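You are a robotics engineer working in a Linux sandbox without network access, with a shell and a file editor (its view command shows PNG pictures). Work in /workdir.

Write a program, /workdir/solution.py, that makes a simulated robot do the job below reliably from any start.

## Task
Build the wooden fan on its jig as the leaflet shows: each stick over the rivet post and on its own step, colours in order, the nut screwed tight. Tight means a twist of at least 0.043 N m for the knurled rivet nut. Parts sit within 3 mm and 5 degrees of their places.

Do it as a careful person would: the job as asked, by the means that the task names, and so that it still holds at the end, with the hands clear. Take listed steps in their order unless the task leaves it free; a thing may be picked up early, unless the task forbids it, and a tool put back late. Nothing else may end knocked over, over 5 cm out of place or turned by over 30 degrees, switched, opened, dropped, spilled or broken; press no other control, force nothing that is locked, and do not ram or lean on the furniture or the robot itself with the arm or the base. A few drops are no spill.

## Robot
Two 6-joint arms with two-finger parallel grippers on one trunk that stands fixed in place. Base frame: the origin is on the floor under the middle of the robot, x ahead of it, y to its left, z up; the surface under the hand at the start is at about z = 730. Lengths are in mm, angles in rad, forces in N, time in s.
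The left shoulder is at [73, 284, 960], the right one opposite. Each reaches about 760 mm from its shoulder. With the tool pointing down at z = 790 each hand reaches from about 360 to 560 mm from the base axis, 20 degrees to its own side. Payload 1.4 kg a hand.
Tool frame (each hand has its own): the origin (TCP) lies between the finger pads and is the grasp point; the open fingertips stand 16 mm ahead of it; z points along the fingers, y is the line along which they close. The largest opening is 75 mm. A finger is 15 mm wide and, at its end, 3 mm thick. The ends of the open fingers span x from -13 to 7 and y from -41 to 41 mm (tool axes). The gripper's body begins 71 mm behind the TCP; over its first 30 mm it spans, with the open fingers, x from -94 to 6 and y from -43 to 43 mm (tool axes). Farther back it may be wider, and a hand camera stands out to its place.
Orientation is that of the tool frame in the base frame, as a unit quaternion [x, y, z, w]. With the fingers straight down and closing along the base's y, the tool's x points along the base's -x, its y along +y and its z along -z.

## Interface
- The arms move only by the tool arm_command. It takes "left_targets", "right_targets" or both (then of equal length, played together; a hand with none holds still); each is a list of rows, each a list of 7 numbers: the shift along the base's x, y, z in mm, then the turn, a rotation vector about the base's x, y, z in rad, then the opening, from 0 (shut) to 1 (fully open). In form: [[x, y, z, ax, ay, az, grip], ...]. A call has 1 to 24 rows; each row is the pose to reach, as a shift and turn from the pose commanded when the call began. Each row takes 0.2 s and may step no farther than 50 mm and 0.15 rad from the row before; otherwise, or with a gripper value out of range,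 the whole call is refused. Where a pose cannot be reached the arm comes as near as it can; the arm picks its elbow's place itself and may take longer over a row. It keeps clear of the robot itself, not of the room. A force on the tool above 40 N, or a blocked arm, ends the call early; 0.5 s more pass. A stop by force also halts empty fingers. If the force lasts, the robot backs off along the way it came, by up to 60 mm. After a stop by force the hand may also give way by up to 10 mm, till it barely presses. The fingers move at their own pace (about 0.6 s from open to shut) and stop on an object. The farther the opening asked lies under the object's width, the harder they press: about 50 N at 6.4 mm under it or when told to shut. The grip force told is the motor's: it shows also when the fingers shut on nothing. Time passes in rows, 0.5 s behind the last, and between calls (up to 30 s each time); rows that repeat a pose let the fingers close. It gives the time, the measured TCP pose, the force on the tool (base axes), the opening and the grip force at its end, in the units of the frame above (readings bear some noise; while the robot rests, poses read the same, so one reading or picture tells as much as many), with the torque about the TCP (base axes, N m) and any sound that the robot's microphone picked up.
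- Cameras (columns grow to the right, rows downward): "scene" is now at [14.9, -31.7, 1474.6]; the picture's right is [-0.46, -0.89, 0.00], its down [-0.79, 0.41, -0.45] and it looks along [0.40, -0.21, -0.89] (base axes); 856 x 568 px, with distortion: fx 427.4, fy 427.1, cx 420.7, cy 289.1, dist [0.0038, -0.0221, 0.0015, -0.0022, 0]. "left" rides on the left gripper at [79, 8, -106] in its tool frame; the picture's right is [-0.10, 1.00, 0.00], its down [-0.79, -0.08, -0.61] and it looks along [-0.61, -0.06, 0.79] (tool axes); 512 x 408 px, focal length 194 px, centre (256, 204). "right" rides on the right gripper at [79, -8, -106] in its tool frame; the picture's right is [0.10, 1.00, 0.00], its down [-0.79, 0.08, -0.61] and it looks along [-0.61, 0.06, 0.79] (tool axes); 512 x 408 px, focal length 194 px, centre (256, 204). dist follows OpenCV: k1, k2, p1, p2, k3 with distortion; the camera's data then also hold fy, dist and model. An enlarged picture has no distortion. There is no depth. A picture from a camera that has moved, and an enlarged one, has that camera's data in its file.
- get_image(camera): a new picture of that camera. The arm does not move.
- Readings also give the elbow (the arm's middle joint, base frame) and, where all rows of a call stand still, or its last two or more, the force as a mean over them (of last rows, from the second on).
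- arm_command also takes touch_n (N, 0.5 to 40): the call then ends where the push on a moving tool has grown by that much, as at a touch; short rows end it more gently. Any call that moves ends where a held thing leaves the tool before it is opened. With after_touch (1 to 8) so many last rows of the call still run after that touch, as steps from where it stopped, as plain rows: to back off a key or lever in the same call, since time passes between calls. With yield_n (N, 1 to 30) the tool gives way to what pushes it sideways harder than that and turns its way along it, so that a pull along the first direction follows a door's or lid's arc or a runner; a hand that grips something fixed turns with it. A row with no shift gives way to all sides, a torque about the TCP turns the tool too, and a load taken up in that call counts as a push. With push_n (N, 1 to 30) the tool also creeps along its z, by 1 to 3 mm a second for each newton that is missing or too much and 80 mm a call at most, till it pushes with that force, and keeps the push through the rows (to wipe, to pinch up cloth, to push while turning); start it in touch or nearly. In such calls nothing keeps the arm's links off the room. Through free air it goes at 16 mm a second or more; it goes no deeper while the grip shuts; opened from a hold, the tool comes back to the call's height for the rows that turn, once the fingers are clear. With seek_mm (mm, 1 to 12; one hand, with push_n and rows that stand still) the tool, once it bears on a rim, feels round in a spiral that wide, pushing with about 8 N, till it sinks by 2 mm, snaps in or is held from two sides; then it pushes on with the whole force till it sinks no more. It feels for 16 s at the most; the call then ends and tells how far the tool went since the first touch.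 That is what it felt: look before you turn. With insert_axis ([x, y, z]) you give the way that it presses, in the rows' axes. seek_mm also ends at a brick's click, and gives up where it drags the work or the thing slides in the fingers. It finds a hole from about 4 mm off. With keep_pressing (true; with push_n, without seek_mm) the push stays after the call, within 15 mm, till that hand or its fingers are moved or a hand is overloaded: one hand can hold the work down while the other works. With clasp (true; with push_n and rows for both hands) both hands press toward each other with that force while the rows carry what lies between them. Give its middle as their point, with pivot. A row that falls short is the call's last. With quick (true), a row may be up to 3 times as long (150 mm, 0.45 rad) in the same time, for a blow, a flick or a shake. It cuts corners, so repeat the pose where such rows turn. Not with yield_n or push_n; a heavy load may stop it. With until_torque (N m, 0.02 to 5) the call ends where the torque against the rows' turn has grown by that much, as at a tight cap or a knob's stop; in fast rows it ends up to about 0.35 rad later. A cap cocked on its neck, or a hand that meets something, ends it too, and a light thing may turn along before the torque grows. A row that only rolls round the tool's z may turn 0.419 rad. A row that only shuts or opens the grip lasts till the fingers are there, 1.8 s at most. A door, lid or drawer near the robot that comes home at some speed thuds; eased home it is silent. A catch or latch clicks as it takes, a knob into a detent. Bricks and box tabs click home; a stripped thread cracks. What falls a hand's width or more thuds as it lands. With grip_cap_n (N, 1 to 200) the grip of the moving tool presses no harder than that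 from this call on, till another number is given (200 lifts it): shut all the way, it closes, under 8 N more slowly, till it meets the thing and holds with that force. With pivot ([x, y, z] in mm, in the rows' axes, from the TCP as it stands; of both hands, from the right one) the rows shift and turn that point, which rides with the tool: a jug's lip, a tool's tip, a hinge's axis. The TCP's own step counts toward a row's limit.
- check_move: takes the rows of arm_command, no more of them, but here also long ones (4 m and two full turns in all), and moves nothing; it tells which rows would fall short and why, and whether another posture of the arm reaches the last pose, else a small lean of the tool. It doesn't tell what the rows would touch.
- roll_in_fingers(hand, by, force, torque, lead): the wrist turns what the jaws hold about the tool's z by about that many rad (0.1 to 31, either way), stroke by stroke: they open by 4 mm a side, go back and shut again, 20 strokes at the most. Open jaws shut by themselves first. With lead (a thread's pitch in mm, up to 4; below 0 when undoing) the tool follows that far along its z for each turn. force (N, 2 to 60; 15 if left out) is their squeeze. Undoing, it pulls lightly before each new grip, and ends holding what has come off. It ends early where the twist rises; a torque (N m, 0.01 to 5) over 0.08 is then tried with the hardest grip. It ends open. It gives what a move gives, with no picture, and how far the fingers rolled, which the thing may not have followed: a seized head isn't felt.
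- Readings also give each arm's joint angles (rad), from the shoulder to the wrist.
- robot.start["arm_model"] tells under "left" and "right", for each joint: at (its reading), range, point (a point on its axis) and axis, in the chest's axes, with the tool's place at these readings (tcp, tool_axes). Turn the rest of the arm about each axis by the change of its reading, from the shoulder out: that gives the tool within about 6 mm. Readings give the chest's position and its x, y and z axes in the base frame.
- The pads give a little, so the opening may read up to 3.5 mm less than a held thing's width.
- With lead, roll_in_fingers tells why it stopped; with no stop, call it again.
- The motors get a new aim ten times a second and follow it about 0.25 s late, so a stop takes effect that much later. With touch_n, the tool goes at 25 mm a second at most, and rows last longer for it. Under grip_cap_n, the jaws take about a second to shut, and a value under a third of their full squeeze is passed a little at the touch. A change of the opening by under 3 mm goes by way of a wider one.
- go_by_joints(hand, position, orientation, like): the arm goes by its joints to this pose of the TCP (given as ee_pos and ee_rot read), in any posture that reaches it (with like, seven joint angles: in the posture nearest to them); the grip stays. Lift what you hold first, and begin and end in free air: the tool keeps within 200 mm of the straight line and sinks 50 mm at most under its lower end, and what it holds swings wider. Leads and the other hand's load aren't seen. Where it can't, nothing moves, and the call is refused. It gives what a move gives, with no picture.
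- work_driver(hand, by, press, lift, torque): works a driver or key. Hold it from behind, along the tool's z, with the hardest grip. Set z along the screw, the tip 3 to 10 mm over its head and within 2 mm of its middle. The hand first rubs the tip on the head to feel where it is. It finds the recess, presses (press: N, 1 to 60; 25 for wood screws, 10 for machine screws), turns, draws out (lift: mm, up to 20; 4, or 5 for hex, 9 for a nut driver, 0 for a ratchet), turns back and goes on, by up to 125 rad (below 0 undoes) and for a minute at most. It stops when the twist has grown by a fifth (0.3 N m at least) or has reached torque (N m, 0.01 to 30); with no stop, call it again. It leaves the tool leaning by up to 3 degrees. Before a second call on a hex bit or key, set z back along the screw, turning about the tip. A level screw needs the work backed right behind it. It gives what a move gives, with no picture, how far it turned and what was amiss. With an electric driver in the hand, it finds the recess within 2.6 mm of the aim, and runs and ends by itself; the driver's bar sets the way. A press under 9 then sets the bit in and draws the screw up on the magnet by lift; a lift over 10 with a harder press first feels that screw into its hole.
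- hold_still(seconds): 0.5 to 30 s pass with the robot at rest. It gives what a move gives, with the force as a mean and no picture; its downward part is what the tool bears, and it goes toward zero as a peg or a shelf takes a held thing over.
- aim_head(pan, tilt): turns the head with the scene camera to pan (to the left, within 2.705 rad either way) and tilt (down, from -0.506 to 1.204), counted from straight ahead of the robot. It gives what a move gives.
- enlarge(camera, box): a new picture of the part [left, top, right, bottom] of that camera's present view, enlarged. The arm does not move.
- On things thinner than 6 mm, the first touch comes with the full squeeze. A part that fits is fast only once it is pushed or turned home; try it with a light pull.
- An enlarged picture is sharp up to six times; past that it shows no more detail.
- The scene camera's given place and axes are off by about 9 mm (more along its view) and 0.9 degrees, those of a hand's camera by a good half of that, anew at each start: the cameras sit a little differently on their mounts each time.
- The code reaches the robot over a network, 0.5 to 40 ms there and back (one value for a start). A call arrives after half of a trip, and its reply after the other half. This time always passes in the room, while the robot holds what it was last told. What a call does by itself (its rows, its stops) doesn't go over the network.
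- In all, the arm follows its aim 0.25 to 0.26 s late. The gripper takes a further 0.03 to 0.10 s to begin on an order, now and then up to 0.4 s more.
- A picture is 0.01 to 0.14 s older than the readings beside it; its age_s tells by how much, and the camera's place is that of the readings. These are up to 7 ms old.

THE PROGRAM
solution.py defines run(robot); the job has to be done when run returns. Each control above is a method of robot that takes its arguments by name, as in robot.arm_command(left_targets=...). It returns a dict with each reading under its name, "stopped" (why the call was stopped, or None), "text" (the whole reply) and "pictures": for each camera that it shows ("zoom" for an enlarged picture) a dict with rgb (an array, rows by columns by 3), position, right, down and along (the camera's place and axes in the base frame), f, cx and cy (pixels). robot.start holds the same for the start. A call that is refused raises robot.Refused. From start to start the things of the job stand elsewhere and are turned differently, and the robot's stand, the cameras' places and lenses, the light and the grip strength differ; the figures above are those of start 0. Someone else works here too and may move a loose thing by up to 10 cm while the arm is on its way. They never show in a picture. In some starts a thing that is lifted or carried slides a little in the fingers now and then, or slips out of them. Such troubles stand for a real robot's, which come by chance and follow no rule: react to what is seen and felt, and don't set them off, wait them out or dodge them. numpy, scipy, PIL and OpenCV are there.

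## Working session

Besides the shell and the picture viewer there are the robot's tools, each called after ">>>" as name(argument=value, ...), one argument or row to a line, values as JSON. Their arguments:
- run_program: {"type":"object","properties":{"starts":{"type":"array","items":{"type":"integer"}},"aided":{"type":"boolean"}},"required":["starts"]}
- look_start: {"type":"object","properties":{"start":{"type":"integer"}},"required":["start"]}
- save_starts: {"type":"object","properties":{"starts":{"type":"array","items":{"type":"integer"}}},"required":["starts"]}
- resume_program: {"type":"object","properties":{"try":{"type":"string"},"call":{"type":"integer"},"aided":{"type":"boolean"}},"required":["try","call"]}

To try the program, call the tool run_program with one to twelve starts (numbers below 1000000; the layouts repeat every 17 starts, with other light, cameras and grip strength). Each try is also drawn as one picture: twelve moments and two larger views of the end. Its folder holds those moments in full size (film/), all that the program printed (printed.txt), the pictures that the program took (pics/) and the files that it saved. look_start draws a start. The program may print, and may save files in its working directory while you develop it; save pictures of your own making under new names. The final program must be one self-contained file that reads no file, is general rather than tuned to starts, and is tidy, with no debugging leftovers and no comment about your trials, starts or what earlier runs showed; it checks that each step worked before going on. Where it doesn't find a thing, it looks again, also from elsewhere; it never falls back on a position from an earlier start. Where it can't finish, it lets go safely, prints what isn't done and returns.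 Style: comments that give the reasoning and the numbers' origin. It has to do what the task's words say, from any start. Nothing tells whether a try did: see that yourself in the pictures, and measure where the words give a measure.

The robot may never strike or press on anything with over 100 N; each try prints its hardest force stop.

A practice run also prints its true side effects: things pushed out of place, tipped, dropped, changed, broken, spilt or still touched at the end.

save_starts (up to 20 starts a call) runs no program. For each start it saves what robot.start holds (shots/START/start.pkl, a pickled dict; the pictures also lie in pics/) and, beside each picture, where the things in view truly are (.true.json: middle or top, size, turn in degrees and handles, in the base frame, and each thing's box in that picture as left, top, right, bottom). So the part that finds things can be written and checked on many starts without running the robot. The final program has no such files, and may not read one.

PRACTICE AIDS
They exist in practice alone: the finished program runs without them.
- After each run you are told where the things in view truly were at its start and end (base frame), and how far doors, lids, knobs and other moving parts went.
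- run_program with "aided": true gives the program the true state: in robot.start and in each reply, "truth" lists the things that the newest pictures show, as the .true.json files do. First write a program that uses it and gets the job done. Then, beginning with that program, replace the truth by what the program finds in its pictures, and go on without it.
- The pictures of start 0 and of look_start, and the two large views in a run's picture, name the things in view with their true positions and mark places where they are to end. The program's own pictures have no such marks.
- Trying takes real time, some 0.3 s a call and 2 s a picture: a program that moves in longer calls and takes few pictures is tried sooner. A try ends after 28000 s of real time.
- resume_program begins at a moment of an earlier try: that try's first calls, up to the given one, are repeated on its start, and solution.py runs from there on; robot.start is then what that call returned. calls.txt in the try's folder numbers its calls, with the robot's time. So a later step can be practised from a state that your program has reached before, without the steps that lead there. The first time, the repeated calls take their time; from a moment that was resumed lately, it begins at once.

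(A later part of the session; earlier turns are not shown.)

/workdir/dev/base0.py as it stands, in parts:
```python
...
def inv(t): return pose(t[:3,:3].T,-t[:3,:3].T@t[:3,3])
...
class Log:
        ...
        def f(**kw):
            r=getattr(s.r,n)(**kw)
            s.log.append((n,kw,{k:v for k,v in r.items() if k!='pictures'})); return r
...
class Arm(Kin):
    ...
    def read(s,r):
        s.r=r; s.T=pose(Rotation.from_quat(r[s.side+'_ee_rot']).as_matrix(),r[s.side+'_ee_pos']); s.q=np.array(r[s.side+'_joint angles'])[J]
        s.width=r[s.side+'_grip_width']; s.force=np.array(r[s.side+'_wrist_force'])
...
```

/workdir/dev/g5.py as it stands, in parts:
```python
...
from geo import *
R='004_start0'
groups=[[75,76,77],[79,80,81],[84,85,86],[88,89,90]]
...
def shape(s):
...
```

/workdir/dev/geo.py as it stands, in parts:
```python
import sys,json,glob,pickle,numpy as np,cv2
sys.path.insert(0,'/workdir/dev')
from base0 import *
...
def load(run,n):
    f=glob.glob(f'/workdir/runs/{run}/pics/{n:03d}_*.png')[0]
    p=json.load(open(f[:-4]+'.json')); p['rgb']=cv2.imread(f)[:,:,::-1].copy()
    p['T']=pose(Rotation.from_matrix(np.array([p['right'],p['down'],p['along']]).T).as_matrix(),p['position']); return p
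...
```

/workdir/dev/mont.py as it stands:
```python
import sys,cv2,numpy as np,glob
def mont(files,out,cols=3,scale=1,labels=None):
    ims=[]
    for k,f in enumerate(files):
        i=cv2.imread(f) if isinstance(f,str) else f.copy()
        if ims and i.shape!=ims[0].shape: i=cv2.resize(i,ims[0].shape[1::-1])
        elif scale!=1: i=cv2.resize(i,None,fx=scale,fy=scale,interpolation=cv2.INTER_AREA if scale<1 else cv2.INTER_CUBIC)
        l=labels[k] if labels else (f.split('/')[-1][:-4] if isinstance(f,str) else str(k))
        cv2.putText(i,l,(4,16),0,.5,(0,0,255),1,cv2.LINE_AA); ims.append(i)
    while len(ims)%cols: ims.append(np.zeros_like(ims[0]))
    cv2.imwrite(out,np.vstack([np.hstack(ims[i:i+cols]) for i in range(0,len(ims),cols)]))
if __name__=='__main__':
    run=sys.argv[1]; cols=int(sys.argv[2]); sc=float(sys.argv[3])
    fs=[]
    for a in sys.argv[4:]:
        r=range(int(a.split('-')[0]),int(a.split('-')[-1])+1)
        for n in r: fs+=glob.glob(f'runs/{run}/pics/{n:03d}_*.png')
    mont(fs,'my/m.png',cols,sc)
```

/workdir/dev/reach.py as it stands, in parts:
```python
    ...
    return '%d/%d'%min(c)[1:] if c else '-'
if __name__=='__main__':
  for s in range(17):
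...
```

View /workdir/my/m.png

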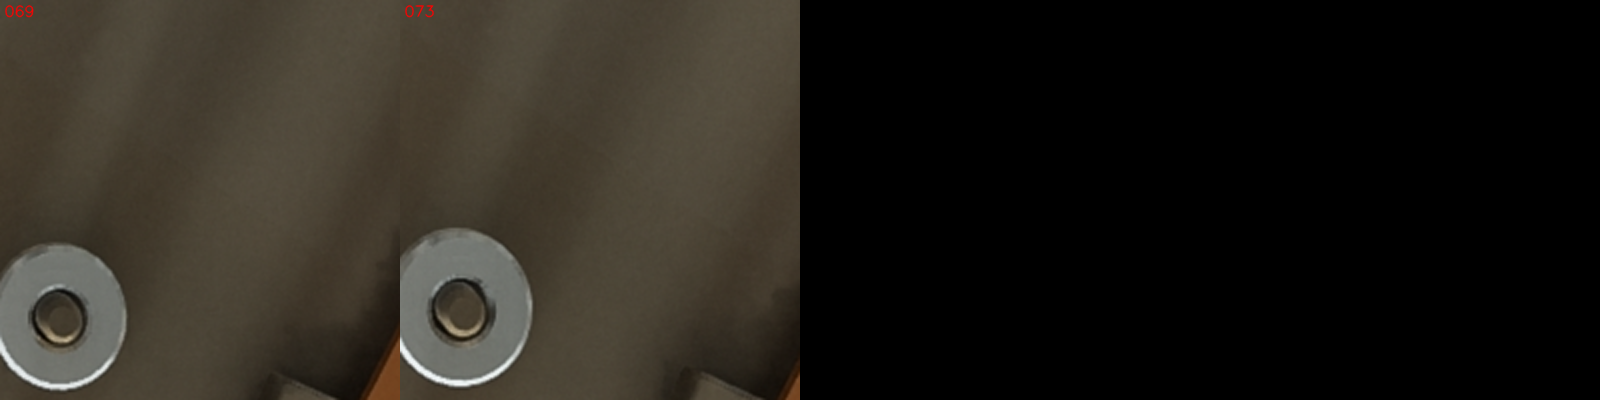

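```bash
cd /workdir; cat > src/00_head.py <<'E'
"""Builds the wooden fan on its jig: post, washer, twelve sticks, washer, nut."""
import cv2
import numpy as np
from scipy.spatial.transform import Rotation

# ------------------------------------------------------------------------------------------
# Poses: 4 x 4 matrices, in mm and rad. A "step" is a shift followed by a rotation vector.
# ------------------------------------------------------------------------------------------

X, Y, Z = np.eye(3)
DEGREE = np.pi / 180


def turn(vector):
    return cv2.Rodrigues(np.asarray(vector, float))[0]


def pose(place=(0, 0, 0), rotation=np.eye(3)):
    matrix = np.eye(4)
    matrix[:3, :3], matrix[:3, 3] = rotation, place
    return matrix


def level(place=(0, 0, 0), yaw=0.0):
    return pose(place, turn(yaw * Z))


def raised(start, height):
    return pose(height * Z) @ start


def inverse(matrix):
    return pose(-matrix[:3, 3] @ matrix[:3, :3], matrix[:3, :3].T)


def apply(matrix, points):
    return np.asarray(points, float) @ matrix[:3, :3].T + matrix[:3, 3]


def yaw_of(matrix):
    return np.arctan2(matrix[1, 0], matrix[0, 0])


def stepped(start, step):
    return pose(start[:3, 3] + step[:3], turn(step[3:]) @ start[:3, :3])


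def step_between(start, end):
    rotation = Rotation.from_matrix(end[:3, :3] @ start[:3, :3].T)
    return np.r_[end[:3, 3] - start[:3, 3], rotation.as_rotvec()]


def length(vectors):
    return np.linalg.norm(vectors, axis=-1)


def unit(vectors):
    return vectors / np.maximum(length(vectors), 1e-9)[..., None]


def doubt(across, upward, tilt, yaw):
    """Covariance of a step, from standard deviations in mm and degrees."""
    return np.diag(np.r_[across, across, upward, np.array([tilt, tilt, yaw]) * DEGREE] ** 2)


class Trouble(Exception):
    """A step did not work out; the text says what was seen or felt."""

E
cat > src/10_shapes.py <<'E'

# ------------------------------------------------------------------------------------------
# Shapes. The sizes were measured in enlarged pictures of the hand cameras.
# ------------------------------------------------------------------------------------------

def ring(radius, z, x=0.0, y=0.0, corners=24):
    angles = np.arange(corners) * 2 * np.pi / corners
    return np.c_[x + radius * np.cos(angles), y + radius * np.sin(angles), np.full(corners, z)]


def rectangle(x0, x1, half_width, z):
    return np.array([[x0, -half_width, z], [x1, -half_width, z],
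                     [x1, half_width, z], [x0, half_width, z]], float)


def spun(profile, x=0.0, y=0.0, corners=24):
    """The corners of a round body, from (radius, z) pairs."""
    return np.vstack([ring(radius, z, x, y, corners) for radius, z in profile])


def along(outline, spacing):
    """Evenly spaced rows of (point, direction) along a closed outline."""
    sides = np.roll(outline, -1, axis=0) - outline
    lengths = length(sides)
    ends = np.cumsum(lengths)
    count = max(4, int(ends[-1] / spacing))
    at = (np.arange(count) + 0.5) * ends[-1] / count
    side = np.searchsorted(ends, at)
    share = 1 - (ends[side] - at) / lengths[side]
    return np.c_[outline[side] + share[:, None] * sides[side], unit(sides[side])]


def contour(corners, eye):
    """The corners of a convex body that form its outline as seen from the eye."""
    rays = corners - eye
    ahead = unit(rays.mean(axis=0))
    across = np.linalg.svd(ahead[None])[2][1:]
    flat = rays @ across.T / (rays @ ahead)[:, None]
    return corners[cv2.convexHull(flat.astype(np.float32), returnPoints=False)[:, 0]]


class Shape:
    """What a thing looks like: sharp edges, and convex bodies whose outline depends on the view.

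    bulk lists the convex bodies that hide what lies behind the thing.
    """

    def __init__(self, lines=(), bodies=(), bulk=(), spacing=1.0):
        self.lines, self.bodies, self.spacing = list(lines), list(bodies), spacing
        self.bulk = list(bulk) or self.bodies

    def edges(self, eye):
        outlines = [along(contour(body, eye), self.spacing) for body in self.bodies]
        return np.vstack(self.lines + outlines)


# The jig: origin in the middle of the socket, on the plate's top; x along the fan's middle.
TABLE = 730.0
PLATE = TABLE + 12
STEP_ANGLES = (5.5 - np.arange(12)) * 12.5 * DEGREE
STEP_HEIGHTS = np.r_[4.3, 7.9 + 2.2 * np.arange(11)]
STEP_RADIUS = 137.0


def jig_shape():
    lines = [along(rectangle(-27, 183, 165, 0), 5), along(rectangle(-8.3, 8.3, 8.3, 0), 1.5)]
    for angle, height in zip(STEP_ANGLES, STEP_HEIGHTS):
        top = rectangle(STEP_RADIUS - 9.5, STEP_RADIUS + 9.5, 9.5, height)
        lines.append(along(apply(level(yaw=angle), top), 4.75))
    return Shape(lines)


# A stick: origin in the middle of its hole, on its top face; x toward the tip.
STICK_SIDE = np.array([(-9, 3), (-6, 7), (0, 8), (8, 7), (35, 5.5), (155, 11), (165, 8.5), (170, 3)])
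DIAMOND_PITCH = 12.6
DIAMONDS = 76.4 + DIAMOND_PITCH * np.arange(7)
HOLE = 3.3


def stick_shape(thickness):
    side = np.c_[STICK_SIDE, np.zeros(len(STICK_SIDE))]
    outline = np.vstack([side * [1, -1, 1], side[::-1]])
    lines = [along(outline, 2), along(ring(HOLE, 0), 0.8)]
    for x, half_width in zip(DIAMONDS, np.linspace(3.0, 5.6, 7)):
        lines.append(along(np.array([[x - 4.9, 0, 0], [x, -half_width, 0],
                                     [x + 4.9, 0, 0], [x, half_width, 0]]), 2.5))
    return Shape(lines, bulk=[np.vstack([outline, outline - thickness * Z])])


# The post: origin under its square foot. Washer and nut: origin in the middle of the top face.
POST_HEIGHT, FOOT_HEIGHT = 52.0, 7.0
WASHER_HEIGHT, NUT_HEIGHT = 4.3, 14.0
FOOT = np.vstack([rectangle(-7.85, 7.85, 7.85, z) for z in (0, FOOT_HEIGHT)])
SHAFT = spun([(2.9, FOOT_HEIGHT), (2.9, POST_HEIGHT - 4), (1.8, POST_HEIGHT)])
POST = Shape(bodies=[FOOT, SHAFT], spacing=0.8)
WASHER = Shape([along(ring(HOLE, 0), 0.8)], [spun([(8, -0.5), (8, 0.5 - WASHER_HEIGHT)])], spacing=0.8)
NUT = Shape(bodies=[spun([(9, -2), (9, -NUT_HEIGHT)])], spacing=0.8)

# The gripper, in tool axes. A finger's flat end lies 16 mm ahead of the TCP and spans x from
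# -6 to 7; from there its back slopes at 45 degrees and it grows thicker.
TIP, TIP_BACK, TIP_FRONT = 16.0, -6.0, 7.0
PALM = np.array([[x, y, z] for x in (-94, 7) for y in (-62, 62) for z in (-62, -100)], float)


def finger(width, side, sections):
    """A finger's corners from its end up to each (z, thickness)."""
    return np.array([[x, side * (width / 2 + y), z]
                     for z, thickness in [(TIP, 3.0), *sections]
                     for x in (TIP_FRONT, TIP_BACK - (TIP - z)) for y in (0, thickness)])


def gripper_bulk(width):
    return [finger(width, side, [(-62, 25.0)]) for side in (-1, 1)] + [PALM]

E
cat > src/20_vision.py <<'E'

# ------------------------------------------------------------------------------------------
# Seeing: a shape's edges are drawn into a picture and moved until they lie on real edges.
# ------------------------------------------------------------------------------------------

class Picture:
    def __init__(self, data):
        self.rgb = data["rgb"].astype(np.float32)
        self.focal = data["f"]
        self.centre = np.array([data["cx"], data["cy"]]) - 0.5  # given from the pixel's corner
        # The root evens out the grain between dark and bright parts.
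        self.tone = cv2.GaussianBlur(np.sqrt(self.rgb), (0, 0), 0.8)


def sample(image, pixels):
    flat = pixels.reshape(len(pixels), -1, 2).astype(np.float32)
    values = cv2.remap(image, flat, None, cv2.INTER_LINEAR, borderMode=cv2.BORDER_REPLICATE)
    return values.reshape(pixels.shape[:-1] + image.shape[2:])


class View:
    """A picture, the camera's pose, and the parts of it that no known body hides."""

    def __init__(self, picture, camera, bodies=(), margin=1.5):
        self.picture, self.camera, self.eye = picture, camera, camera[:3, 3]
        self.free = np.zeros(picture.rgb.shape[:2], np.uint8)
        self.free[3:-3, 3:-3] = 1
        for body in bodies:
            outline = cv2.convexHull(np.clip(self.project(body), -9000, 9000).astype(np.int32))
            rim = 2 * margin * self.scale(body).min() + 2
            cv2.fillConvexPoly(self.free, outline, 0)
            cv2.polylines(self.free, [outline], True, 0, int(min(rim, 100)))

    def scale(self, points):
        """Pixels for a millimetre at these points."""
        return self.picture.focal / np.maximum((points - self.eye) @ self.camera[:3, 2], 10)

    def project(self, points):
        across = (points - self.eye) @ self.camera[:3, :2]
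        return across * self.scale(points)[..., None] + self.picture.centre

    def cell(self, pixels):
        """The row and column of each pixel; what lies outside falls on the hidden border."""
        rows, columns = self.free.shape
        return (np.clip(pixels[..., 1] + 0.5, 0, rows - 1).astype(int),
                np.clip(pixels[..., 0] + 0.5, 0, columns - 1).astype(int))

    def sees(self, points):
        return self.free[self.cell(self.project(points))] > 0

    def colour(self, points):
        return sample(self.picture.rgb, self.project(points))

    def on_plane(self, pixels, z):
        """Where the rays through these pixels meet a level plane."""
        across = (np.asarray(pixels) - self.picture.centre) / self.picture.focal
        rays = across @ self.camera[:3, :2].T + self.camera[:3, 2]
        return self.eye + rays * ((z - self.eye[2]) / np.minimum(rays[..., 2:], -1e-3))

    def draw(self, shape, place):
        """A shape's edge points, their pixels, and the edges' normals in the picture."""
        edges = shape.edges(apply(inverse(place), self.eye))
        points = apply(place, edges[:, :3])
        pixels = self.project(points)
        ahead = unit(self.project(points + 0.1 * edges[:, 3:] @ place[:3, :3].T) - pixels)
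        return points, pixels, ahead[:, ::-1] * [1, -1]


def match_edges(view, shape, place, reach):
    """Looks across each drawn edge, up to reach mm, for the strongest near change of colour.

    Gives for each visible edge point: how far off the change lies (mm), whether it is a clear
    one, the size of a pixel there (mm), and how a step of the shape moves the edge toward it.
    """
    points, pixels, normals = view.draw(shape, place)
    seen = view.free[view.cell(pixels)] > 0
    if not seen.any():
        return np.zeros((0, 9))
    points, pixels, normals = points[seen], pixels[seen], normals[seen]
    scale = view.scale(points)
    stride = np.maximum(reach * scale, 3.0) / 10
    offsets = stride[:, None] * np.arange(-11, 12)
    across = pixels[:, None] + offsets[..., None] * normals[:, None]
    half = np.maximum(stride, 1.0)[:, None, None] * normals[:, None]
    sideways = half[..., ::-1] * [1, -1]
    change = length(sum(sample(view.picture.tone, across + k * sideways + half)
                        - sample(view.picture.tone, across + k * sideways - half)
                        for k in (-1, 0, 1))) / 3
    before, middle, after = change[:, :-2], change[:, 1:-1], change[:, 2:]
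    peaks = np.minimum(middle, 2.5) * (middle >= before) * (middle >= after)
    peaks *= view.free[view.cell(across[:, 1:-1])]
    best = np.argmax(peaks * np.exp(-0.5 * (np.arange(-10, 11) / 8) ** 2), axis=1)
    row = np.arange(len(best))
    before, middle, after = before[row, best], middle[row, best], after[row, best]
    fine = np.clip(0.5 * (before - after) / np.minimum(before - 2 * middle + after, -1e-6), -1, 1)
    off = (best - 10 + fine) * stride / scale
    slant = ((pixels - view.picture.centre) * normals).sum(axis=1) / view.picture.focal
    push = np.c_[normals, -slant] @ view.camera[:3, :3].T
    return np.c_[off, peaks[row, best] > 0.3, 1 / scale, push, np.cross(points - place[:3, 3], push)]


class Fit:
    """The step that lays a shape on its edges, weighed against the doubt in its pose.

    quality is the share of its visible edge points that then lie on a real edge, and
    doubt is what doubt remains.
    """

    def __init__(self, views, shape, place, prior, reach, step=np.zeros(6)):
        stiffness = np.linalg.inv(prior)
        for span in [*np.geomspace(reach, 0.5, 5), 0.5]:
            rows = np.vstack([match_edges(view, shape, stepped(place, step), span) for view in views])
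            off, clear, pixel, moves = rows[:, 0], rows[:, 1], rows[:, 2], rows[:, 3:]
            noise = np.maximum(0.15 + 0.4 * pixel, span / 4)
            # Neighbouring points share their errors, so all together count as 60 at most.
            trust = clear * min(1.0, 60 / max(len(rows), 1)) / noise ** 2
            for _ in range(4):
                weighed = moves.T * (trust / (1 + (off / noise) ** 2))
                certainty = weighed @ moves + stiffness
                change = np.linalg.solve(certainty, weighed @ off - stiffness @ step)
                step, off = step + change, off - moves @ change
        self.step, self.pose, self.doubt = step, stepped(place, step), np.linalg.inv(certainty)
        self.count = len(rows)
        self.quality = np.sum(clear * (np.abs(off) < 0.2 + 0.7 * pixel)) / max(len(rows), 20)


def scan(view, shape, place, radius, yaws=(0.0,), keep=3):
    """Slides and turns a shape over its plane; gives the steps to where it lies best on edges."""
    grid = max(0.7, radius / 18)
    line = np.arange(-radius, radius + grid / 2, grid)
    shifts = np.array([[x, y, 0] for x in line for y in line], np.float32)
    blur = max(1.0, 0.5 * grid * view.scale(place[:3, 3]))
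    soft = cv2.GaussianBlur(view.picture.tone, (0, 0), blur)
    down, right = (blur * slope for slope in np.gradient(soft, axis=(0, 1)))
    tensor = np.dstack([(a * b).sum(axis=2) * view.free
                        for a, b in ((right, right), (right, down), (down, down))])
    steps, scores = [], []
    for yaw in yaws:
        points, _, normals = view.draw(shape, stepped(place, np.r_[0, 0, 0, 0, 0, yaw]))
        some = slice(None, None, len(points) // 150 + 1)
        (u, v), points = normals[some].T, points[some]
        found = tensor[view.cell(view.project(points + shifts[:, None]))]
        crosswise = np.abs((found * np.c_[u * u, 2 * u * v, v * v]).sum(axis=2))
        lengthwise = np.abs(found[..., 0] + found[..., 2] - crosswise)
        # Change along an edge speaks against it; the cap keeps one glaring edge from winning.
        scores.append(np.clip(np.sqrt(crosswise) - np.sqrt(lengthwise), -0.2, 0.6).mean(axis=1))
        steps.append(np.c_[shifts, np.zeros((len(shifts), 2)), np.full(len(shifts), yaw)])
    steps, scores, best = np.vstack(steps), np.concatenate(scores), []
    for _ in range(keep):
        best.append(steps[np.argmax(scores)])
        scores[length(steps[:, :2] - best[-1][:2]) < 3 * grid] = -1
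    return best, grid

E
cat > dev/fing.py <<'E'
import sys; sys.path.insert(0,'/workdir/dev')
import geo; from geo import load, mont, pickle, least_squares
exec(''.join(open(f'/workdir/src/{f}').read() for f in ('00_head.py','10_shapes.py','20_vision.py')))
np.set_printoptions(precision=2,suppress=True,linewidth=160)
def mount(sg):
    r=np.array([[-.097*sg,.995,0],[-.787,-.077*sg,-.612],[-.609,-.06*sg,.791]]).T
    return pose([79.5,7.8*sg,-106.3],Rotation.from_matrix(r).as_matrix())
def show(view,shape,place,k=1):
    im=cv2.resize((np.clip((view.picture.rgb[:,:,::-1]/255)**.6*1.1,0,1)*255).astype(np.uint8),None,fx=k,fy=k,interpolation=cv2.INTER_CUBIC)
    for u in (view.draw(shape,place)[1]+.5)*k-.5:
        if np.abs(u).max()<5000: cv2.circle(im,(int(round(u[0])),int(round(u[1]))),1,(0,0,255),-1)
    return im
class Tips(Shape):
    def __init__(s,w,P):
        t0,t1,back,slope,ch,inn=P
        b=[]
        for sd in(-1,1):
            v=[[x,sd*(w/2+y),z] for z,t,i in((16-ch,t0,0),(-14,t1,inn)) for x in(7,back-slope*(16-z)) for y in(i,t)]
            v+=[[x,sd*(w/2+y),16] for x in (7-ch,back+ch*.3) for y in (0,t0-ch)]
            b.append(np.array(v))
        super().__init__(bodies=b,spacing=.7)
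    def edges(s,eye):
        e=super().edges(eye); return e[(e[:,2]>-8)]
if __name__=='__main__':
    l=pickle.load(open('/workdir/runs/004_start0/log.pkl','rb')); W=[x[2]['width'] for x in l if x[0]=='enlarge'][-12:]; print(W)
    ns=[95,99,100,103,104,108,109]; allp=[94,95,96,98,99,100,102,103,104,107,108,109]
    D=[(Picture(load('004_start0',n)),W[allp.index(n)]) for n in ns]; M=mount(-1)
    x=np.r_[np.zeros(6),3,7,-6,1,.7,0]
    v=View(D[0][0],M); st,_=scan(v,Tips(D[0][1],x[6:]),pose(),10); f=Fit([v],Tips(D[0][1],x[6:]),pose(),doubt(5,5,.5,.5),3,st[0]); print(f.step,f.quality); x[:6]=f.step
    x0=x.copy(); x0[:6]=0; pr=np.r_[5,5,5,.009,.009,.009,1,3,1,.1,.5,.5]
    for reach in (2,1.5,1,1,.6,.6,.5,.5):
        def off(x):
            return [match_edges(View(p,M),Tips(w,x[6:]),stepped(pose(),x[:6]),reach) for p,w in D]
        obs=[]
        for p,w in D:
            v=View(p,M); S=Tips(w,x[6:]); T=stepped(pose(),x[:6]); pts,px,n=v.draw(S,T); sn=v.free[v.cell(px)]>0; r=match_edges(v,S,T,reach)
            o=(px[sn]+n[sn]*(r[:,0]/r[:,2])[:,None])[r[:,1]>0]; obs.append((v,w,o))
        def res(x):
            out=[]
            for v,w,o in obs:
                hs=[cv2.convexHull(v.project(apply(stepped(pose(),x[:6]),b)).astype(np.float32)) for b in Tips(w,x[6:]).bodies]
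                out+=[max(cv2.pointPolygonTest(h,(float(a),float(b)),True) for h in hs) for a,b in o]
            return np.r_[np.array(out)*.5,(x-x0)/pr]
        x=least_squares(res,x,loss='cauchy',f_scale=.5,diff_step=None,x_scale=pr,jac=lambda x:np.array([(res(x+.02*pr[i]*np.eye(12)[i])-res(x))/(.02*pr[i]) for i in range(12)]).T,max_nfev=5).x
        print(x*np.r_[1,1,1,[57.3]*3,[1]*6],np.median(abs(res(x)))*2)
    mont([show(View(p,M),Tips(w,x[6:]),stepped(pose(),x[:6])) for p,w in D[:1]+D[2:3]+D[4:5]],'/workdir/my/m.png',3,1.2)
E
python3 dev/fing.py
```

```text
[74.9, 74.9, 74.9, 30.4, 30.4, 30.4, 15.3, 15.3, 15.3, 0.0, 0.0, 0.0]
[-5.13  0.79  0.7  -0.   -0.01  0.  ] 0.7285714285714285
[-5.7   0.86  2.45 -0.24 -0.73  0.34  2.69  7.81 -5.55  0.93  0.71  0.77] 0.6142985550745246
[-5.99  0.89  1.93 -0.28  1.7   0.25  2.65  8.49 -5.36  0.85  0.71  0.59] 0.5009313063822993
[-6.19  0.9   1.91 -0.24  1.91  0.22  2.69  8.64 -5.19  0.87  0.38  0.66] 0.46630439911081967
[-6.17  0.9   1.93 -0.25  1.91  0.22  2.68  8.62 -5.2   0.87  0.43  0.67] 0.46400363616031604
[-6.23  0.9   1.97 -0.24  1.53  0.26  2.75  8.58 -5.05  0.88  0.3   0.67] 0.42278049511741567
[-6.24  0.9   1.98 -0.25  1.53  0.25  2.76  8.59 -5.07  0.88  0.31  0.68] 0.4140493470159671
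[-6.27  0.9   1.95 -0.24  1.67  0.25  2.75  8.63 -5.14  0.87  0.28  0.67] 0.3988954675923968
[-6.27  0.9   1.95 -0.24  1.67  0.25  2.75  8.63 -5.14  0.87  0.28  0.67] 0.40596468870580615
```

View /workdir/my/m.png

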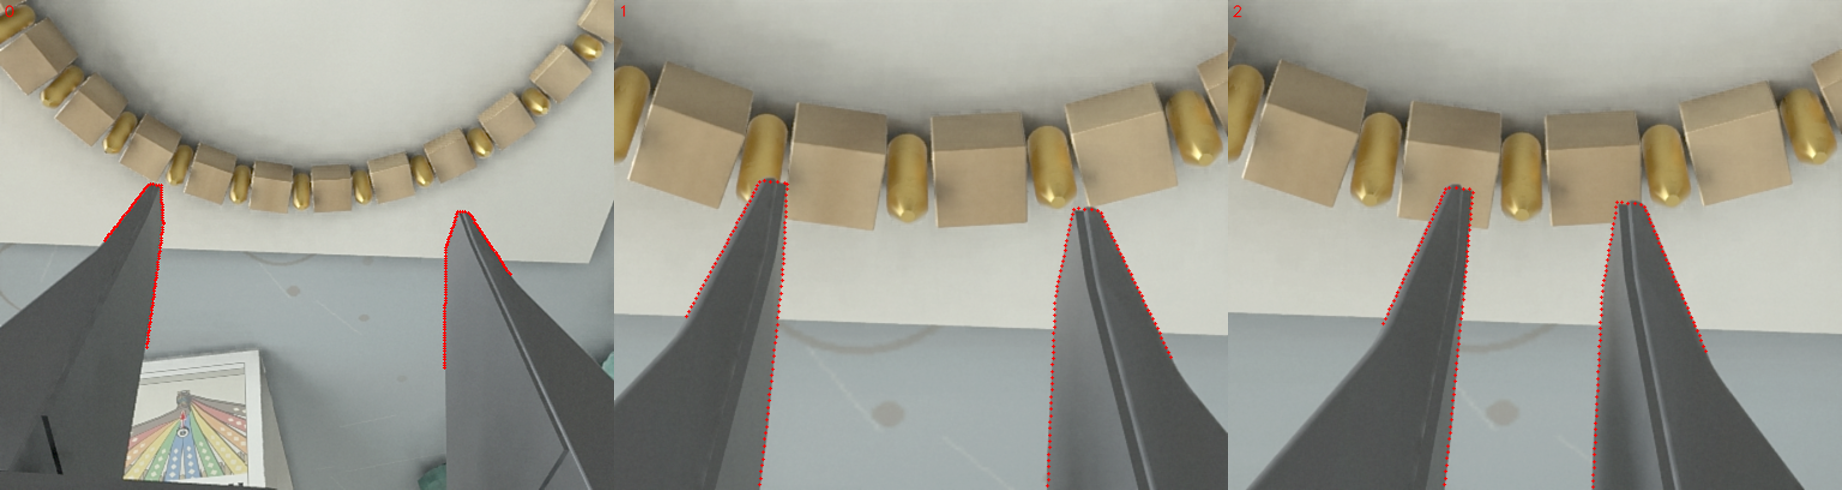

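```bash
cd /workdir; sed -i 's/pr=np.r_\[5,5,5,.009,.009,.009/pr=np.r_[5,5,5,.009,.001,.009/' dev/fing.py; python3 dev/fing.py | tail -1; cat > /tmp/t.py <<'E'
import sys; sys.path.insert(0,'/workdir/dev')
from fing import *
P=[2.75,8.5,-5.5,.92,.4,.67]
for side,sg in (('left',1),('right',-1)):
  R=[]
  for s in range(17):
    st=pickle.load(open(f'/workdir/shots/{s}/start.pkl','rb')); v=View(Picture(st['pictures'][side]),mount(sg)); S=Tips(st[side+'_grip_width'],P)
    steps,g=scan(v,S,pose(),14); f=max((Fit([v],S,pose(),doubt(5,5,.3,.5),3,x) for x in steps),key=lambda f:f.quality)
    R.append(np.r_[f.step*np.r_[1,1,1,[57.3]*3],f.quality])
  R=np.array(R); print(R[:,[0,1,2,6]].T); print(side,R.mean(0),R.std(0))
E
python3 /tmp/t.py
```

```text
[-6.09  0.89  2.01 -0.31  0.    0.24  2.81  8.28 -5.12  0.9  -0.01  0.65] 0.42220841044328133
[[-6.96 -2.35  6.06 -9.18 -1.4   5.79 -0.52 -4.26 -5.92 -7.14 -1.68 -0.63 -0.74 -1.7  -4.27 -9.63  0.6 ]
 [ 3.55  2.74 -0.97 -6.08  0.9  -5.03 -0.53 -2.62 -2.84  3.9   1.99 -2.81 -3.09 -2.78  0.81  4.04  1.53]
 [-3.03 -0.91  1.63  6.02  2.2  -2.52  0.95 -4.7  -5.17  6.04  3.61 -6.04  6.16  1.71  4.35  4.24  0.24]
 [ 0.88  0.96  0.93  0.88  0.97  0.95  0.72  0.92  0.91  0.96  0.98  0.76  0.88  0.84  0.92  0.93  0.98]]
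left [-2.58 -0.43  0.87  0.1   0.01  0.02  0.9 ] [4.33 3.07 3.92 0.17 0.04 0.36 0.07]
[[ -5.96  -1.64   3.6   -1.84  -3.85  -4.27   1.14   3.87 -10.58   7.39  -7.49   2.84   1.55  -6.42  -7.68   6.09   2.39]
 [  0.9    0.12   3.68  -5.7   -1.99   2.77   3.94  -3.84   5.74  -1.06  -4.73   1.25  -1.46   3.2    0.97   1.67   0.57]
 [  0.22  -0.66  -7.52   0.29  -0.71  -0.     0.95  -7.2    3.67   0.45   1.7   -2.04  -3.7    9.15   5.92  -3.46  -5.07]
 [  0.99   0.93   0.92   0.98   0.92   0.95   0.95   0.88   0.63   0.7    0.97   0.7    0.86   0.95   0.83   0.93   0.93]]
right [-1.23  0.36 -0.47  0.05  0.02 -0.07  0.88] [5.17 3.08 4.18 0.13 0.04 0.29 0.1 ]
```

```bash
cd /workdir; python3 - <<'E'
s=open('src/10_shapes.py').read()
i=s.index('# The gripper, in tool axes')
s=s[:i]+'''# The gripper, in tool axes. A finger's flat end lies 16 mm ahead of the TCP; from there its
# back slopes away and it grows thicker.
TIP, TIP_BACK, TIP_FRONT = 16.0, -5.8, 6.3
PALM = np.array([[x, y, z] for x in (-94, 7) for y in (-62, 62) for z in (-62, -100)], float)


def fingers(width, z, inner, outer):
    """Both fingers from their ends back to z, where they span inner to outer beyond the opening."""
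    return [np.array([[x, side * (width / 2 + y), at]
                      for at, faces in ((TIP, (0, 2.8)), (z, (inner, outer)))
                      for x in (TIP_FRONT, TIP_BACK - 0.9 * (TIP - at)) for y in faces])
            for side in (-1, 1)]


def gripper_bulk(width):
    return fingers(width, -14, 0.6, 8.3) + fingers(width, -62, 3, 27) + [PALM]


def fingertips(width, eye):
    """The outline of the fingers' last 24 mm as seen from the eye."""
    edges = Shape(bodies=fingers(width, -14, 0.65, 8.3), spacing=0.7).edges(eye)
    return Shape([edges[edges[:, 2] > TIP - 24]])

'''
open('src/10_shapes.py','w').write(s)
E
cat > src/30_arm.py <<'E'

# ------------------------------------------------------------------------------------------
# An arm. Its links are those of robot.start["arm_model"].
# ------------------------------------------------------------------------------------------

SHOULDER_OUT, UPPER_ARM, FOREARM, WRIST_LINK = 20.0, 264.0, 252.2, 74.0
DOWN = pose(rotation=np.diag([-1.0, 1.0, -1.0]))
WRIST = np.array([-44.0, 0.0, -166.35])  # where the last two axes cross, in tool axes
# Swing, shoulder, elbow (0 is straight), wrist pitch, wrist roll, spin: offset and axis of each.
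CHAIN = [(0 * Z, Z), (SHOULDER_OUT * X, Y), (UPPER_ARM * Z, Y), (FOREARM * Z, Y),
         (-WRIST_LINK * Z, X), (0 * Z, Z)]
LOWEST = np.array([-2.5, -1.5, 0.12, -4.4, -1.5, -2.04])
HIGHEST = np.array([2.5, 2.0, 2.8, -1.38, 1.5, 2.04])
FRICTION = np.array([6.5, 19.0, 12.0, 8.0, 11.0, 10.0]) * 1e-3  # how far a moving joint trails
OPENING = 75.0


def hand(place, yaw=0.0, pitch=0.0, roll=0.0):
    """A tool pose, fingers down. Yaw is where the camera faces; pitch leans the fingers that way."""
    return pose(place, turn(yaw * Z) @ turn(-pitch * Y) @ turn(roll * X)) @ DOWN


class Arm:
    """Moves by true poses: the joints' offsets and what they leave over are learnt from pictures."""

    def __init__(self, robot, side):
        self.robot, self.side = robot, side
        self.sign = 1 if side == "left" else -1
        self.base = np.array([60.0, 300.0 * self.sign, 960.0])
        self.offsets, self.leftover = np.zeros(6), np.zeros(6)
        self.trail = {way: way * FRICTION for way in (-1, 1)}
        self.opening, self.held = OPENING, None
        self.read(robot.start)
        self.sent, self.seen_at = self.forward(self.joints), self.joints
        data = robot.start["pictures"][side]
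        axes = Rotation.from_matrix(np.array([data["right"], data["down"], data["along"]]).T)
        self.mount = inverse(self.sent) @ pose(data["position"], axes.as_matrix())
        self.lens = Picture(data)

    def links(self, joints):
        frames = [pose(self.base)]
        for (offset, axis), angle in zip(CHAIN, joints):
            frames.append(frames[-1] @ pose(offset, turn(angle * axis)))
        return frames[1:]

    def forward(self, joints):
        return self.links(joints)[-1] @ DOWN @ pose(-WRIST)

    def solve(self, tool):
        """The joint angles for a tool pose; the elbow comes out straight if it is too far."""
        wrist = apply(tool, WRIST) - self.base
        swing = np.arctan2(wrist[1], wrist[0])
        axes = turn(-swing * Z) @ (tool @ DOWN)[:3, :3]
        tilt = np.arctan2(axes[0, 2], axes[2, 2])
        out = length(wrist[:2]) - SHOULDER_OUT + WRIST_LINK * np.sin(tilt)
        up = wrist[2] + WRIST_LINK * np.cos(tilt)
        cosine = (out ** 2 + up ** 2 - UPPER_ARM ** 2 - FOREARM ** 2) / (2 * UPPER_ARM * FOREARM)
        elbow = np.arccos(np.clip(cosine, -1, 1))
        shoulder = np.arctan2(out, up) - np.arctan2(FOREARM * np.sin(elbow),
                                                    UPPER_ARM + FOREARM * np.cos(elbow))
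        return np.array([swing, shoulder, elbow, tilt - shoulder - elbow,
                         -np.arcsin(axes[1, 2]), np.arctan2(axes[1, 0], axes[1, 1])])

    def joints_for(self, tool):
        """What the joints read when the tool truly has this pose."""
        return self.solve(stepped(tool @ pose(WRIST), -self.leftover) @ pose(-WRIST)) - self.offsets

    @property
    def tool(self):
        wrist = self.forward(self.joints + self.offsets) @ pose(WRIST)
        return stepped(wrist, self.leftover) @ pose(-WRIST)

    def leverage(self, point):
        """The step that a point riding on the tool takes for a change of offsets and leftover."""
        frames = self.links(self.joints + self.offsets)
        hinges = [(frame[:3, :3] @ axis, frame[:3, 3]) for frame, (_, axis) in zip(frames, CHAIN)]
        hinges += [(axis, frames[-1][:3, 3]) for axis in (X, Y, Z)]
        turns = np.array([np.r_[np.cross(axis, point - at), axis] for axis, at in hinges]).T
        return np.c_[turns[:, :6], np.eye(6, 3), turns[:, 6:]]

    def read(self, reply):
        rotation = Rotation.from_quat(reply[self.side + "_ee_rot"]).as_matrix()
        self.joints = self.solve(pose(reply[self.side + "_ee_pos"], rotation))
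        self.width = reply[self.side + "_grip_width"]

    def play(self, path, **options):
        """Runs through a list of joint angles, with more rows between those that lie far apart."""
        poses, last = [], self.solve(self.sent)
        for joints in np.clip(path, LOWEST, HIGHEST):
            gap = step_between(self.forward(last), self.forward(joints))
            rows = int(max(length(gap[:3]) / 40, length(gap[3:]) / 0.125)) + 1
            poses += [self.forward(last + (joints - last) * k / rows) for k in range(1, rows + 1)]
            last = joints
        for first in range(0, len(poses), 24):
            part = poses[first:first + 24]
            rows = [[*step_between(self.sent, row).tolist(), self.opening / OPENING] for row in part]
            reply = self.robot.arm_command(**{self.side + "_targets": rows}, **options)
            self.read(reply)
            self.sent = part[-1]
            if reply["stopped"]:
                self.sent = self.forward(self.joints)
                raise Trouble(f"the {self.side} arm was stopped: {reply['stopped']}")

    def lead(self, ways):
        """How far the command has to lead joints that move these ways."""
        return np.where(ways > 0, self.trail[1], self.trail[-1])

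    def line(self, start, end, stride):
        step = step_between(start, end)
        rows = int(length(step[:3]) / stride) + 1
        return np.array([self.joints_for(stepped(start, step * k / rows)) for k in range(rows + 1)])

    def move(self, tool, stride=15.0):
        """Goes straight to a pose near by, to within a few millimetres."""
        path = self.line(self.tool, tool, stride)
        sure = np.clip(np.abs(path[-1] - path[0]) / FRICTION, 0, 1)
        self.play(path[1:] + sure * self.lead(path[-1] - path[0]))

    def travel(self, tool, height):
        """Goes up to a height, across, and down to a pose."""
        start = self.tool
        over = [raised(end, max(0.0, height - end[2, 3])) for end in (start, tool)]
        first, last = map(self.joints_for, over)
        gap = step_between(*over)
        rows = int(max(length(gap[:3]) / 35, np.abs(last - first).max() / 0.11,
                       length(gap[3:]) / 0.11)) + 1
        path = list(self.line(start, over[0], 20)[1:])
        for share in np.arange(1, rows + 1) / rows:
            between = self.forward(first + share * (last - first))
            between[2, 3] = (1 - share) * self.forward(first)[2, 3] + share * self.forward(last)[2, 3]
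            path.append(self.solve(between))
        path += list(self.line(over[1], tool, 20)[1:])
        self.play(path + [path[-1] + self.lead(last - first)])

    def settle(self, tool, rise=20.0):
        """Comes down on a pose to within a millimetre.

        Friction and play leave a joint anywhere within a band. So each joint is first drawn
        back, and then all move steadily one way, led by just what they trail.
        """
        path = self.line(raised(tool, rise), tool, 2.5)
        self.ways = np.where(path[-1] < path[0], -1, 1)
        self.ways[[0, 4, 5]] = 1  # these hardly turn on the way down
        lead, back = self.lead(self.ways), path[0] - 2.5 * self.ways * FRICTION
        lift = self.line(self.tool, raised(self.tool, max(0.0, rise + tool[2, 3] - self.tool[2, 3])), 15)
        self.play([*lift[1:], back, back, *(path + lead), path[-1] + lead])
        for joint, way in enumerate(self.ways):
            self.trail[way][joint] += 0.35 * np.clip(path[-1] - self.joints, -0.008, 0.008)[joint]

    def sink(self, tool, stride=2.5):
        """Goes on down from where settle has left the joints."""
        path = self.line(self.tool, tool, stride)
        self.play(np.vstack([path[1:], path[-1]]) + self.lead(self.ways))

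    def set_fingers(self, opening, **options):
        self.opening = float(opening)
        self.play([self.solve(self.sent)] * 2, **options)

    def photograph(self, points, margin=6.0):
        """An enlarged picture that holds these points with a margin in mm, as far as it can."""
        whole = View(self.lens, self.tool @ self.mount)
        pixels, rim = whole.project(points), margin * whole.scale(points)[:, None]
        size = np.array(whole.free.shape[::-1])
        low = np.clip((pixels - rim).min(axis=0), 0, size)
        high = np.clip((pixels + rim).max(axis=0), 0, size)
        half = size / 2 * max(((high - low) / size).max(), 1 / 6)  # sharp up to six times
        middle = np.clip((low + high) / 2, half, size - half)
        box = [int(round(edge)) for edge in (*(middle - half), *(middle + half))]
        return Picture(self.robot.enlarge(camera=self.side, box=box)["pictures"]["zoom"])

E
cat > src/40_world.py <<'E'

# ------------------------------------------------------------------------------------------
# What is known of the arms' errors and of the things' poses: one Kalman filter over them all.
# ------------------------------------------------------------------------------------------

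OFFSET_DOUBT = np.diag((np.array([1.0, 1.0, 1.5, 3.0, 3.0, 4.0]) * DEGREE) ** 2)
LEFTOVER_DOUBT = doubt(2.0, 2.0, 0.6, 0.6)  # sag and play, which change with the posture
GOOD = 0.6  # the share of edge points on real edges that counts as seeing a thing


class Thing:
    """pose is in the base frame, or in tool axes while the thing is held."""

    def __init__(self, name, shape, place):
        self.name, self.shape, self.pose = name, shape, place

    def bulk(self, frame=pose()):
        return [apply(frame @ self.pose, body) for body in self.shape.bulk]


class World:
    def __init__(self, arms):
        self.arms, self.things = arms, []
        self.doubt = np.diag(np.r_[np.diag(OFFSET_DOUBT), np.diag(LEFTOVER_DOUBT)].tolist() * len(arms))

    def slot(self, owner):
        """Where an arm's offsets and leftover, or a thing's pose, stand in the state."""
        if owner in self.arms:
            return 12 * self.arms.index(owner) + np.arange(12)
        return 12 * len(self.arms) + 6 * self.things.index(owner) + np.arange(6)

    def put(self, thing, place, spread):
        """Sets a thing's pose anew, forgetting what was known of it."""
        if thing not in self.things:
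            self.things.append(thing)
            self.doubt = np.pad(self.doubt, (0, 6))
        thing.pose, slot = place, self.slot(thing)
        self.doubt[slot], self.doubt[:, slot] = 0, 0
        self.doubt[np.ix_(slot, slot)] = spread

    def loosen(self, thing, spread):
        self.doubt[np.ix_(self.slot(thing), self.slot(thing))] += spread

    def fade(self, arm):
        """The leftover holds for one posture: the farther the arm has gone, the less of it stays."""
        moved = length(arm.joints - arm.seen_at)
        keep = 0.9 * np.exp(-moved) if moved > 0.002 else 1.0
        slot = self.slot(arm)[6:]
        self.doubt[slot] *= keep
        self.doubt[:, slot] *= keep
        self.doubt[np.ix_(slot, slot)] += (1 - keep ** 2) * LEFTOVER_DOUBT
        arm.leftover, arm.seen_at = keep * arm.leftover, arm.joints

    def effect(self, arm, thing):
        """How errors of the state displace a thing as this arm's camera sees it."""
        effect = np.zeros((6, len(self.doubt)))
        effect[:, self.slot(thing)] = np.eye(6)
        effect[:, self.slot(arm)] = -arm.leverage(thing.pose[:3, 3])
        return effect

    def expect(self, arm, thing):
        self.fade(arm)
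        effect = self.effect(arm, thing)
        return effect @ self.doubt @ effect.T

    def learn(self, arm, thing, fit):
        prior = self.expect(arm, thing)
        gain = self.doubt @ self.effect(arm, thing).T @ np.linalg.inv(prior)
        seen = inverse(arm.tool) @ fit.pose
        change = gain @ fit.step
        self.doubt -= gain @ (prior - fit.doubt) @ gain.T
        self.doubt = (self.doubt + self.doubt.T) / 2
        for each in self.arms:
            each.offsets = each.offsets + change[self.slot(each)[:6]]
            each.leftover = each.leftover + change[self.slot(each)[6:]]
        for each in self.things:
            if all(other.held is not each for other in self.arms):
                each.pose = stepped(each.pose, change[self.slot(each)])
        # The update is linear; the leftover takes up the rest, so that the hand lies
        # toward the thing exactly as it was seen.
        arm.leftover += step_between(arm.tool @ pose(WRIST), thing.pose @ inverse(seen) @ pose(WRIST))

E
python3 - <<'E'
import pickle,types
exec(''.join(open(f'/workdir/src/{f}').read() for f in ('00_head.py','10_shapes.py','20_vision.py','30_arm.py','40_world.py')))
np.set_printoptions(precision=3,suppress=True)
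for s in (0,7):
    st=pickle.load(open(f'/workdir/shots/{s}/start.pkl','rb'))
    for side in ('left','right'):
        a=Arm(types.SimpleNamespace(start=st),side); print(a.joints,st[side+'_joint angles'],a.tool[:3,3],st[side+'_ee_pos']); print(a.mount[:3].ravel())
        q=np.array([.3,.7,1.1,-2.,.3,-1.2]); print(a.solve(a.forward(q))-q)
E
```

```text
[-0.888  0.518  1.053 -1.557  0.009  0.872] [0.887, 0.518, 0.0, 1.293, 1.344, 1.578, 0.871] [269.3  -8.3 949.3] [269.3, -8.3, 949.3]
[  -0.097   -0.788   -0.608   79.337    0.995   -0.077   -0.06     8.029
    0.      -0.611    0.791 -105.817]
[ 0. -0.  0.  0. -0.  0.]
[-1.027  0.011  1.433 -1.45  -0.003  1.017] [-1.028, 0.012, 0.0, 1.672, 1.452, 1.574, -1.018] [ 157.5 -534.6 1015.4] [157.5, -534.6, 1015.4]
[   0.097   -0.787   -0.609   78.731    0.995    0.076    0.061   -7.63
   -0.002   -0.612    0.791 -106.959]
[ 0. -0.  0.  0. -0.  0.]
[-0.601  0.369  1.272 -1.646 -0.011  0.585] [0.6, 0.368, 0.0, 1.513, 1.255, 1.56, 0.585] [318.5  91.3 948.4] [318.5, 91.3, 948.4]
[  -0.097   -0.788   -0.608   79.457    0.995   -0.077   -0.06     7.759
    0.001   -0.611    0.792 -106.05 ]
[ 0. -0.  0.  0. -0.  0.]
[ 0.026  0.213  1.481 -1.695  0.012 -0.022] [0.026, 0.213, 0.0, 1.721, 1.208, 1.559, 0.023] [ 342.1 -289.7  946.6] [342.1, -289.7, 946.6]
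[   0.095   -0.788   -0.608   79.129    0.995    0.075    0.058   -6.495
    0.      -0.611    0.792 -107.388]
[ 0. -0.  0.  0. -0.  0.]
```

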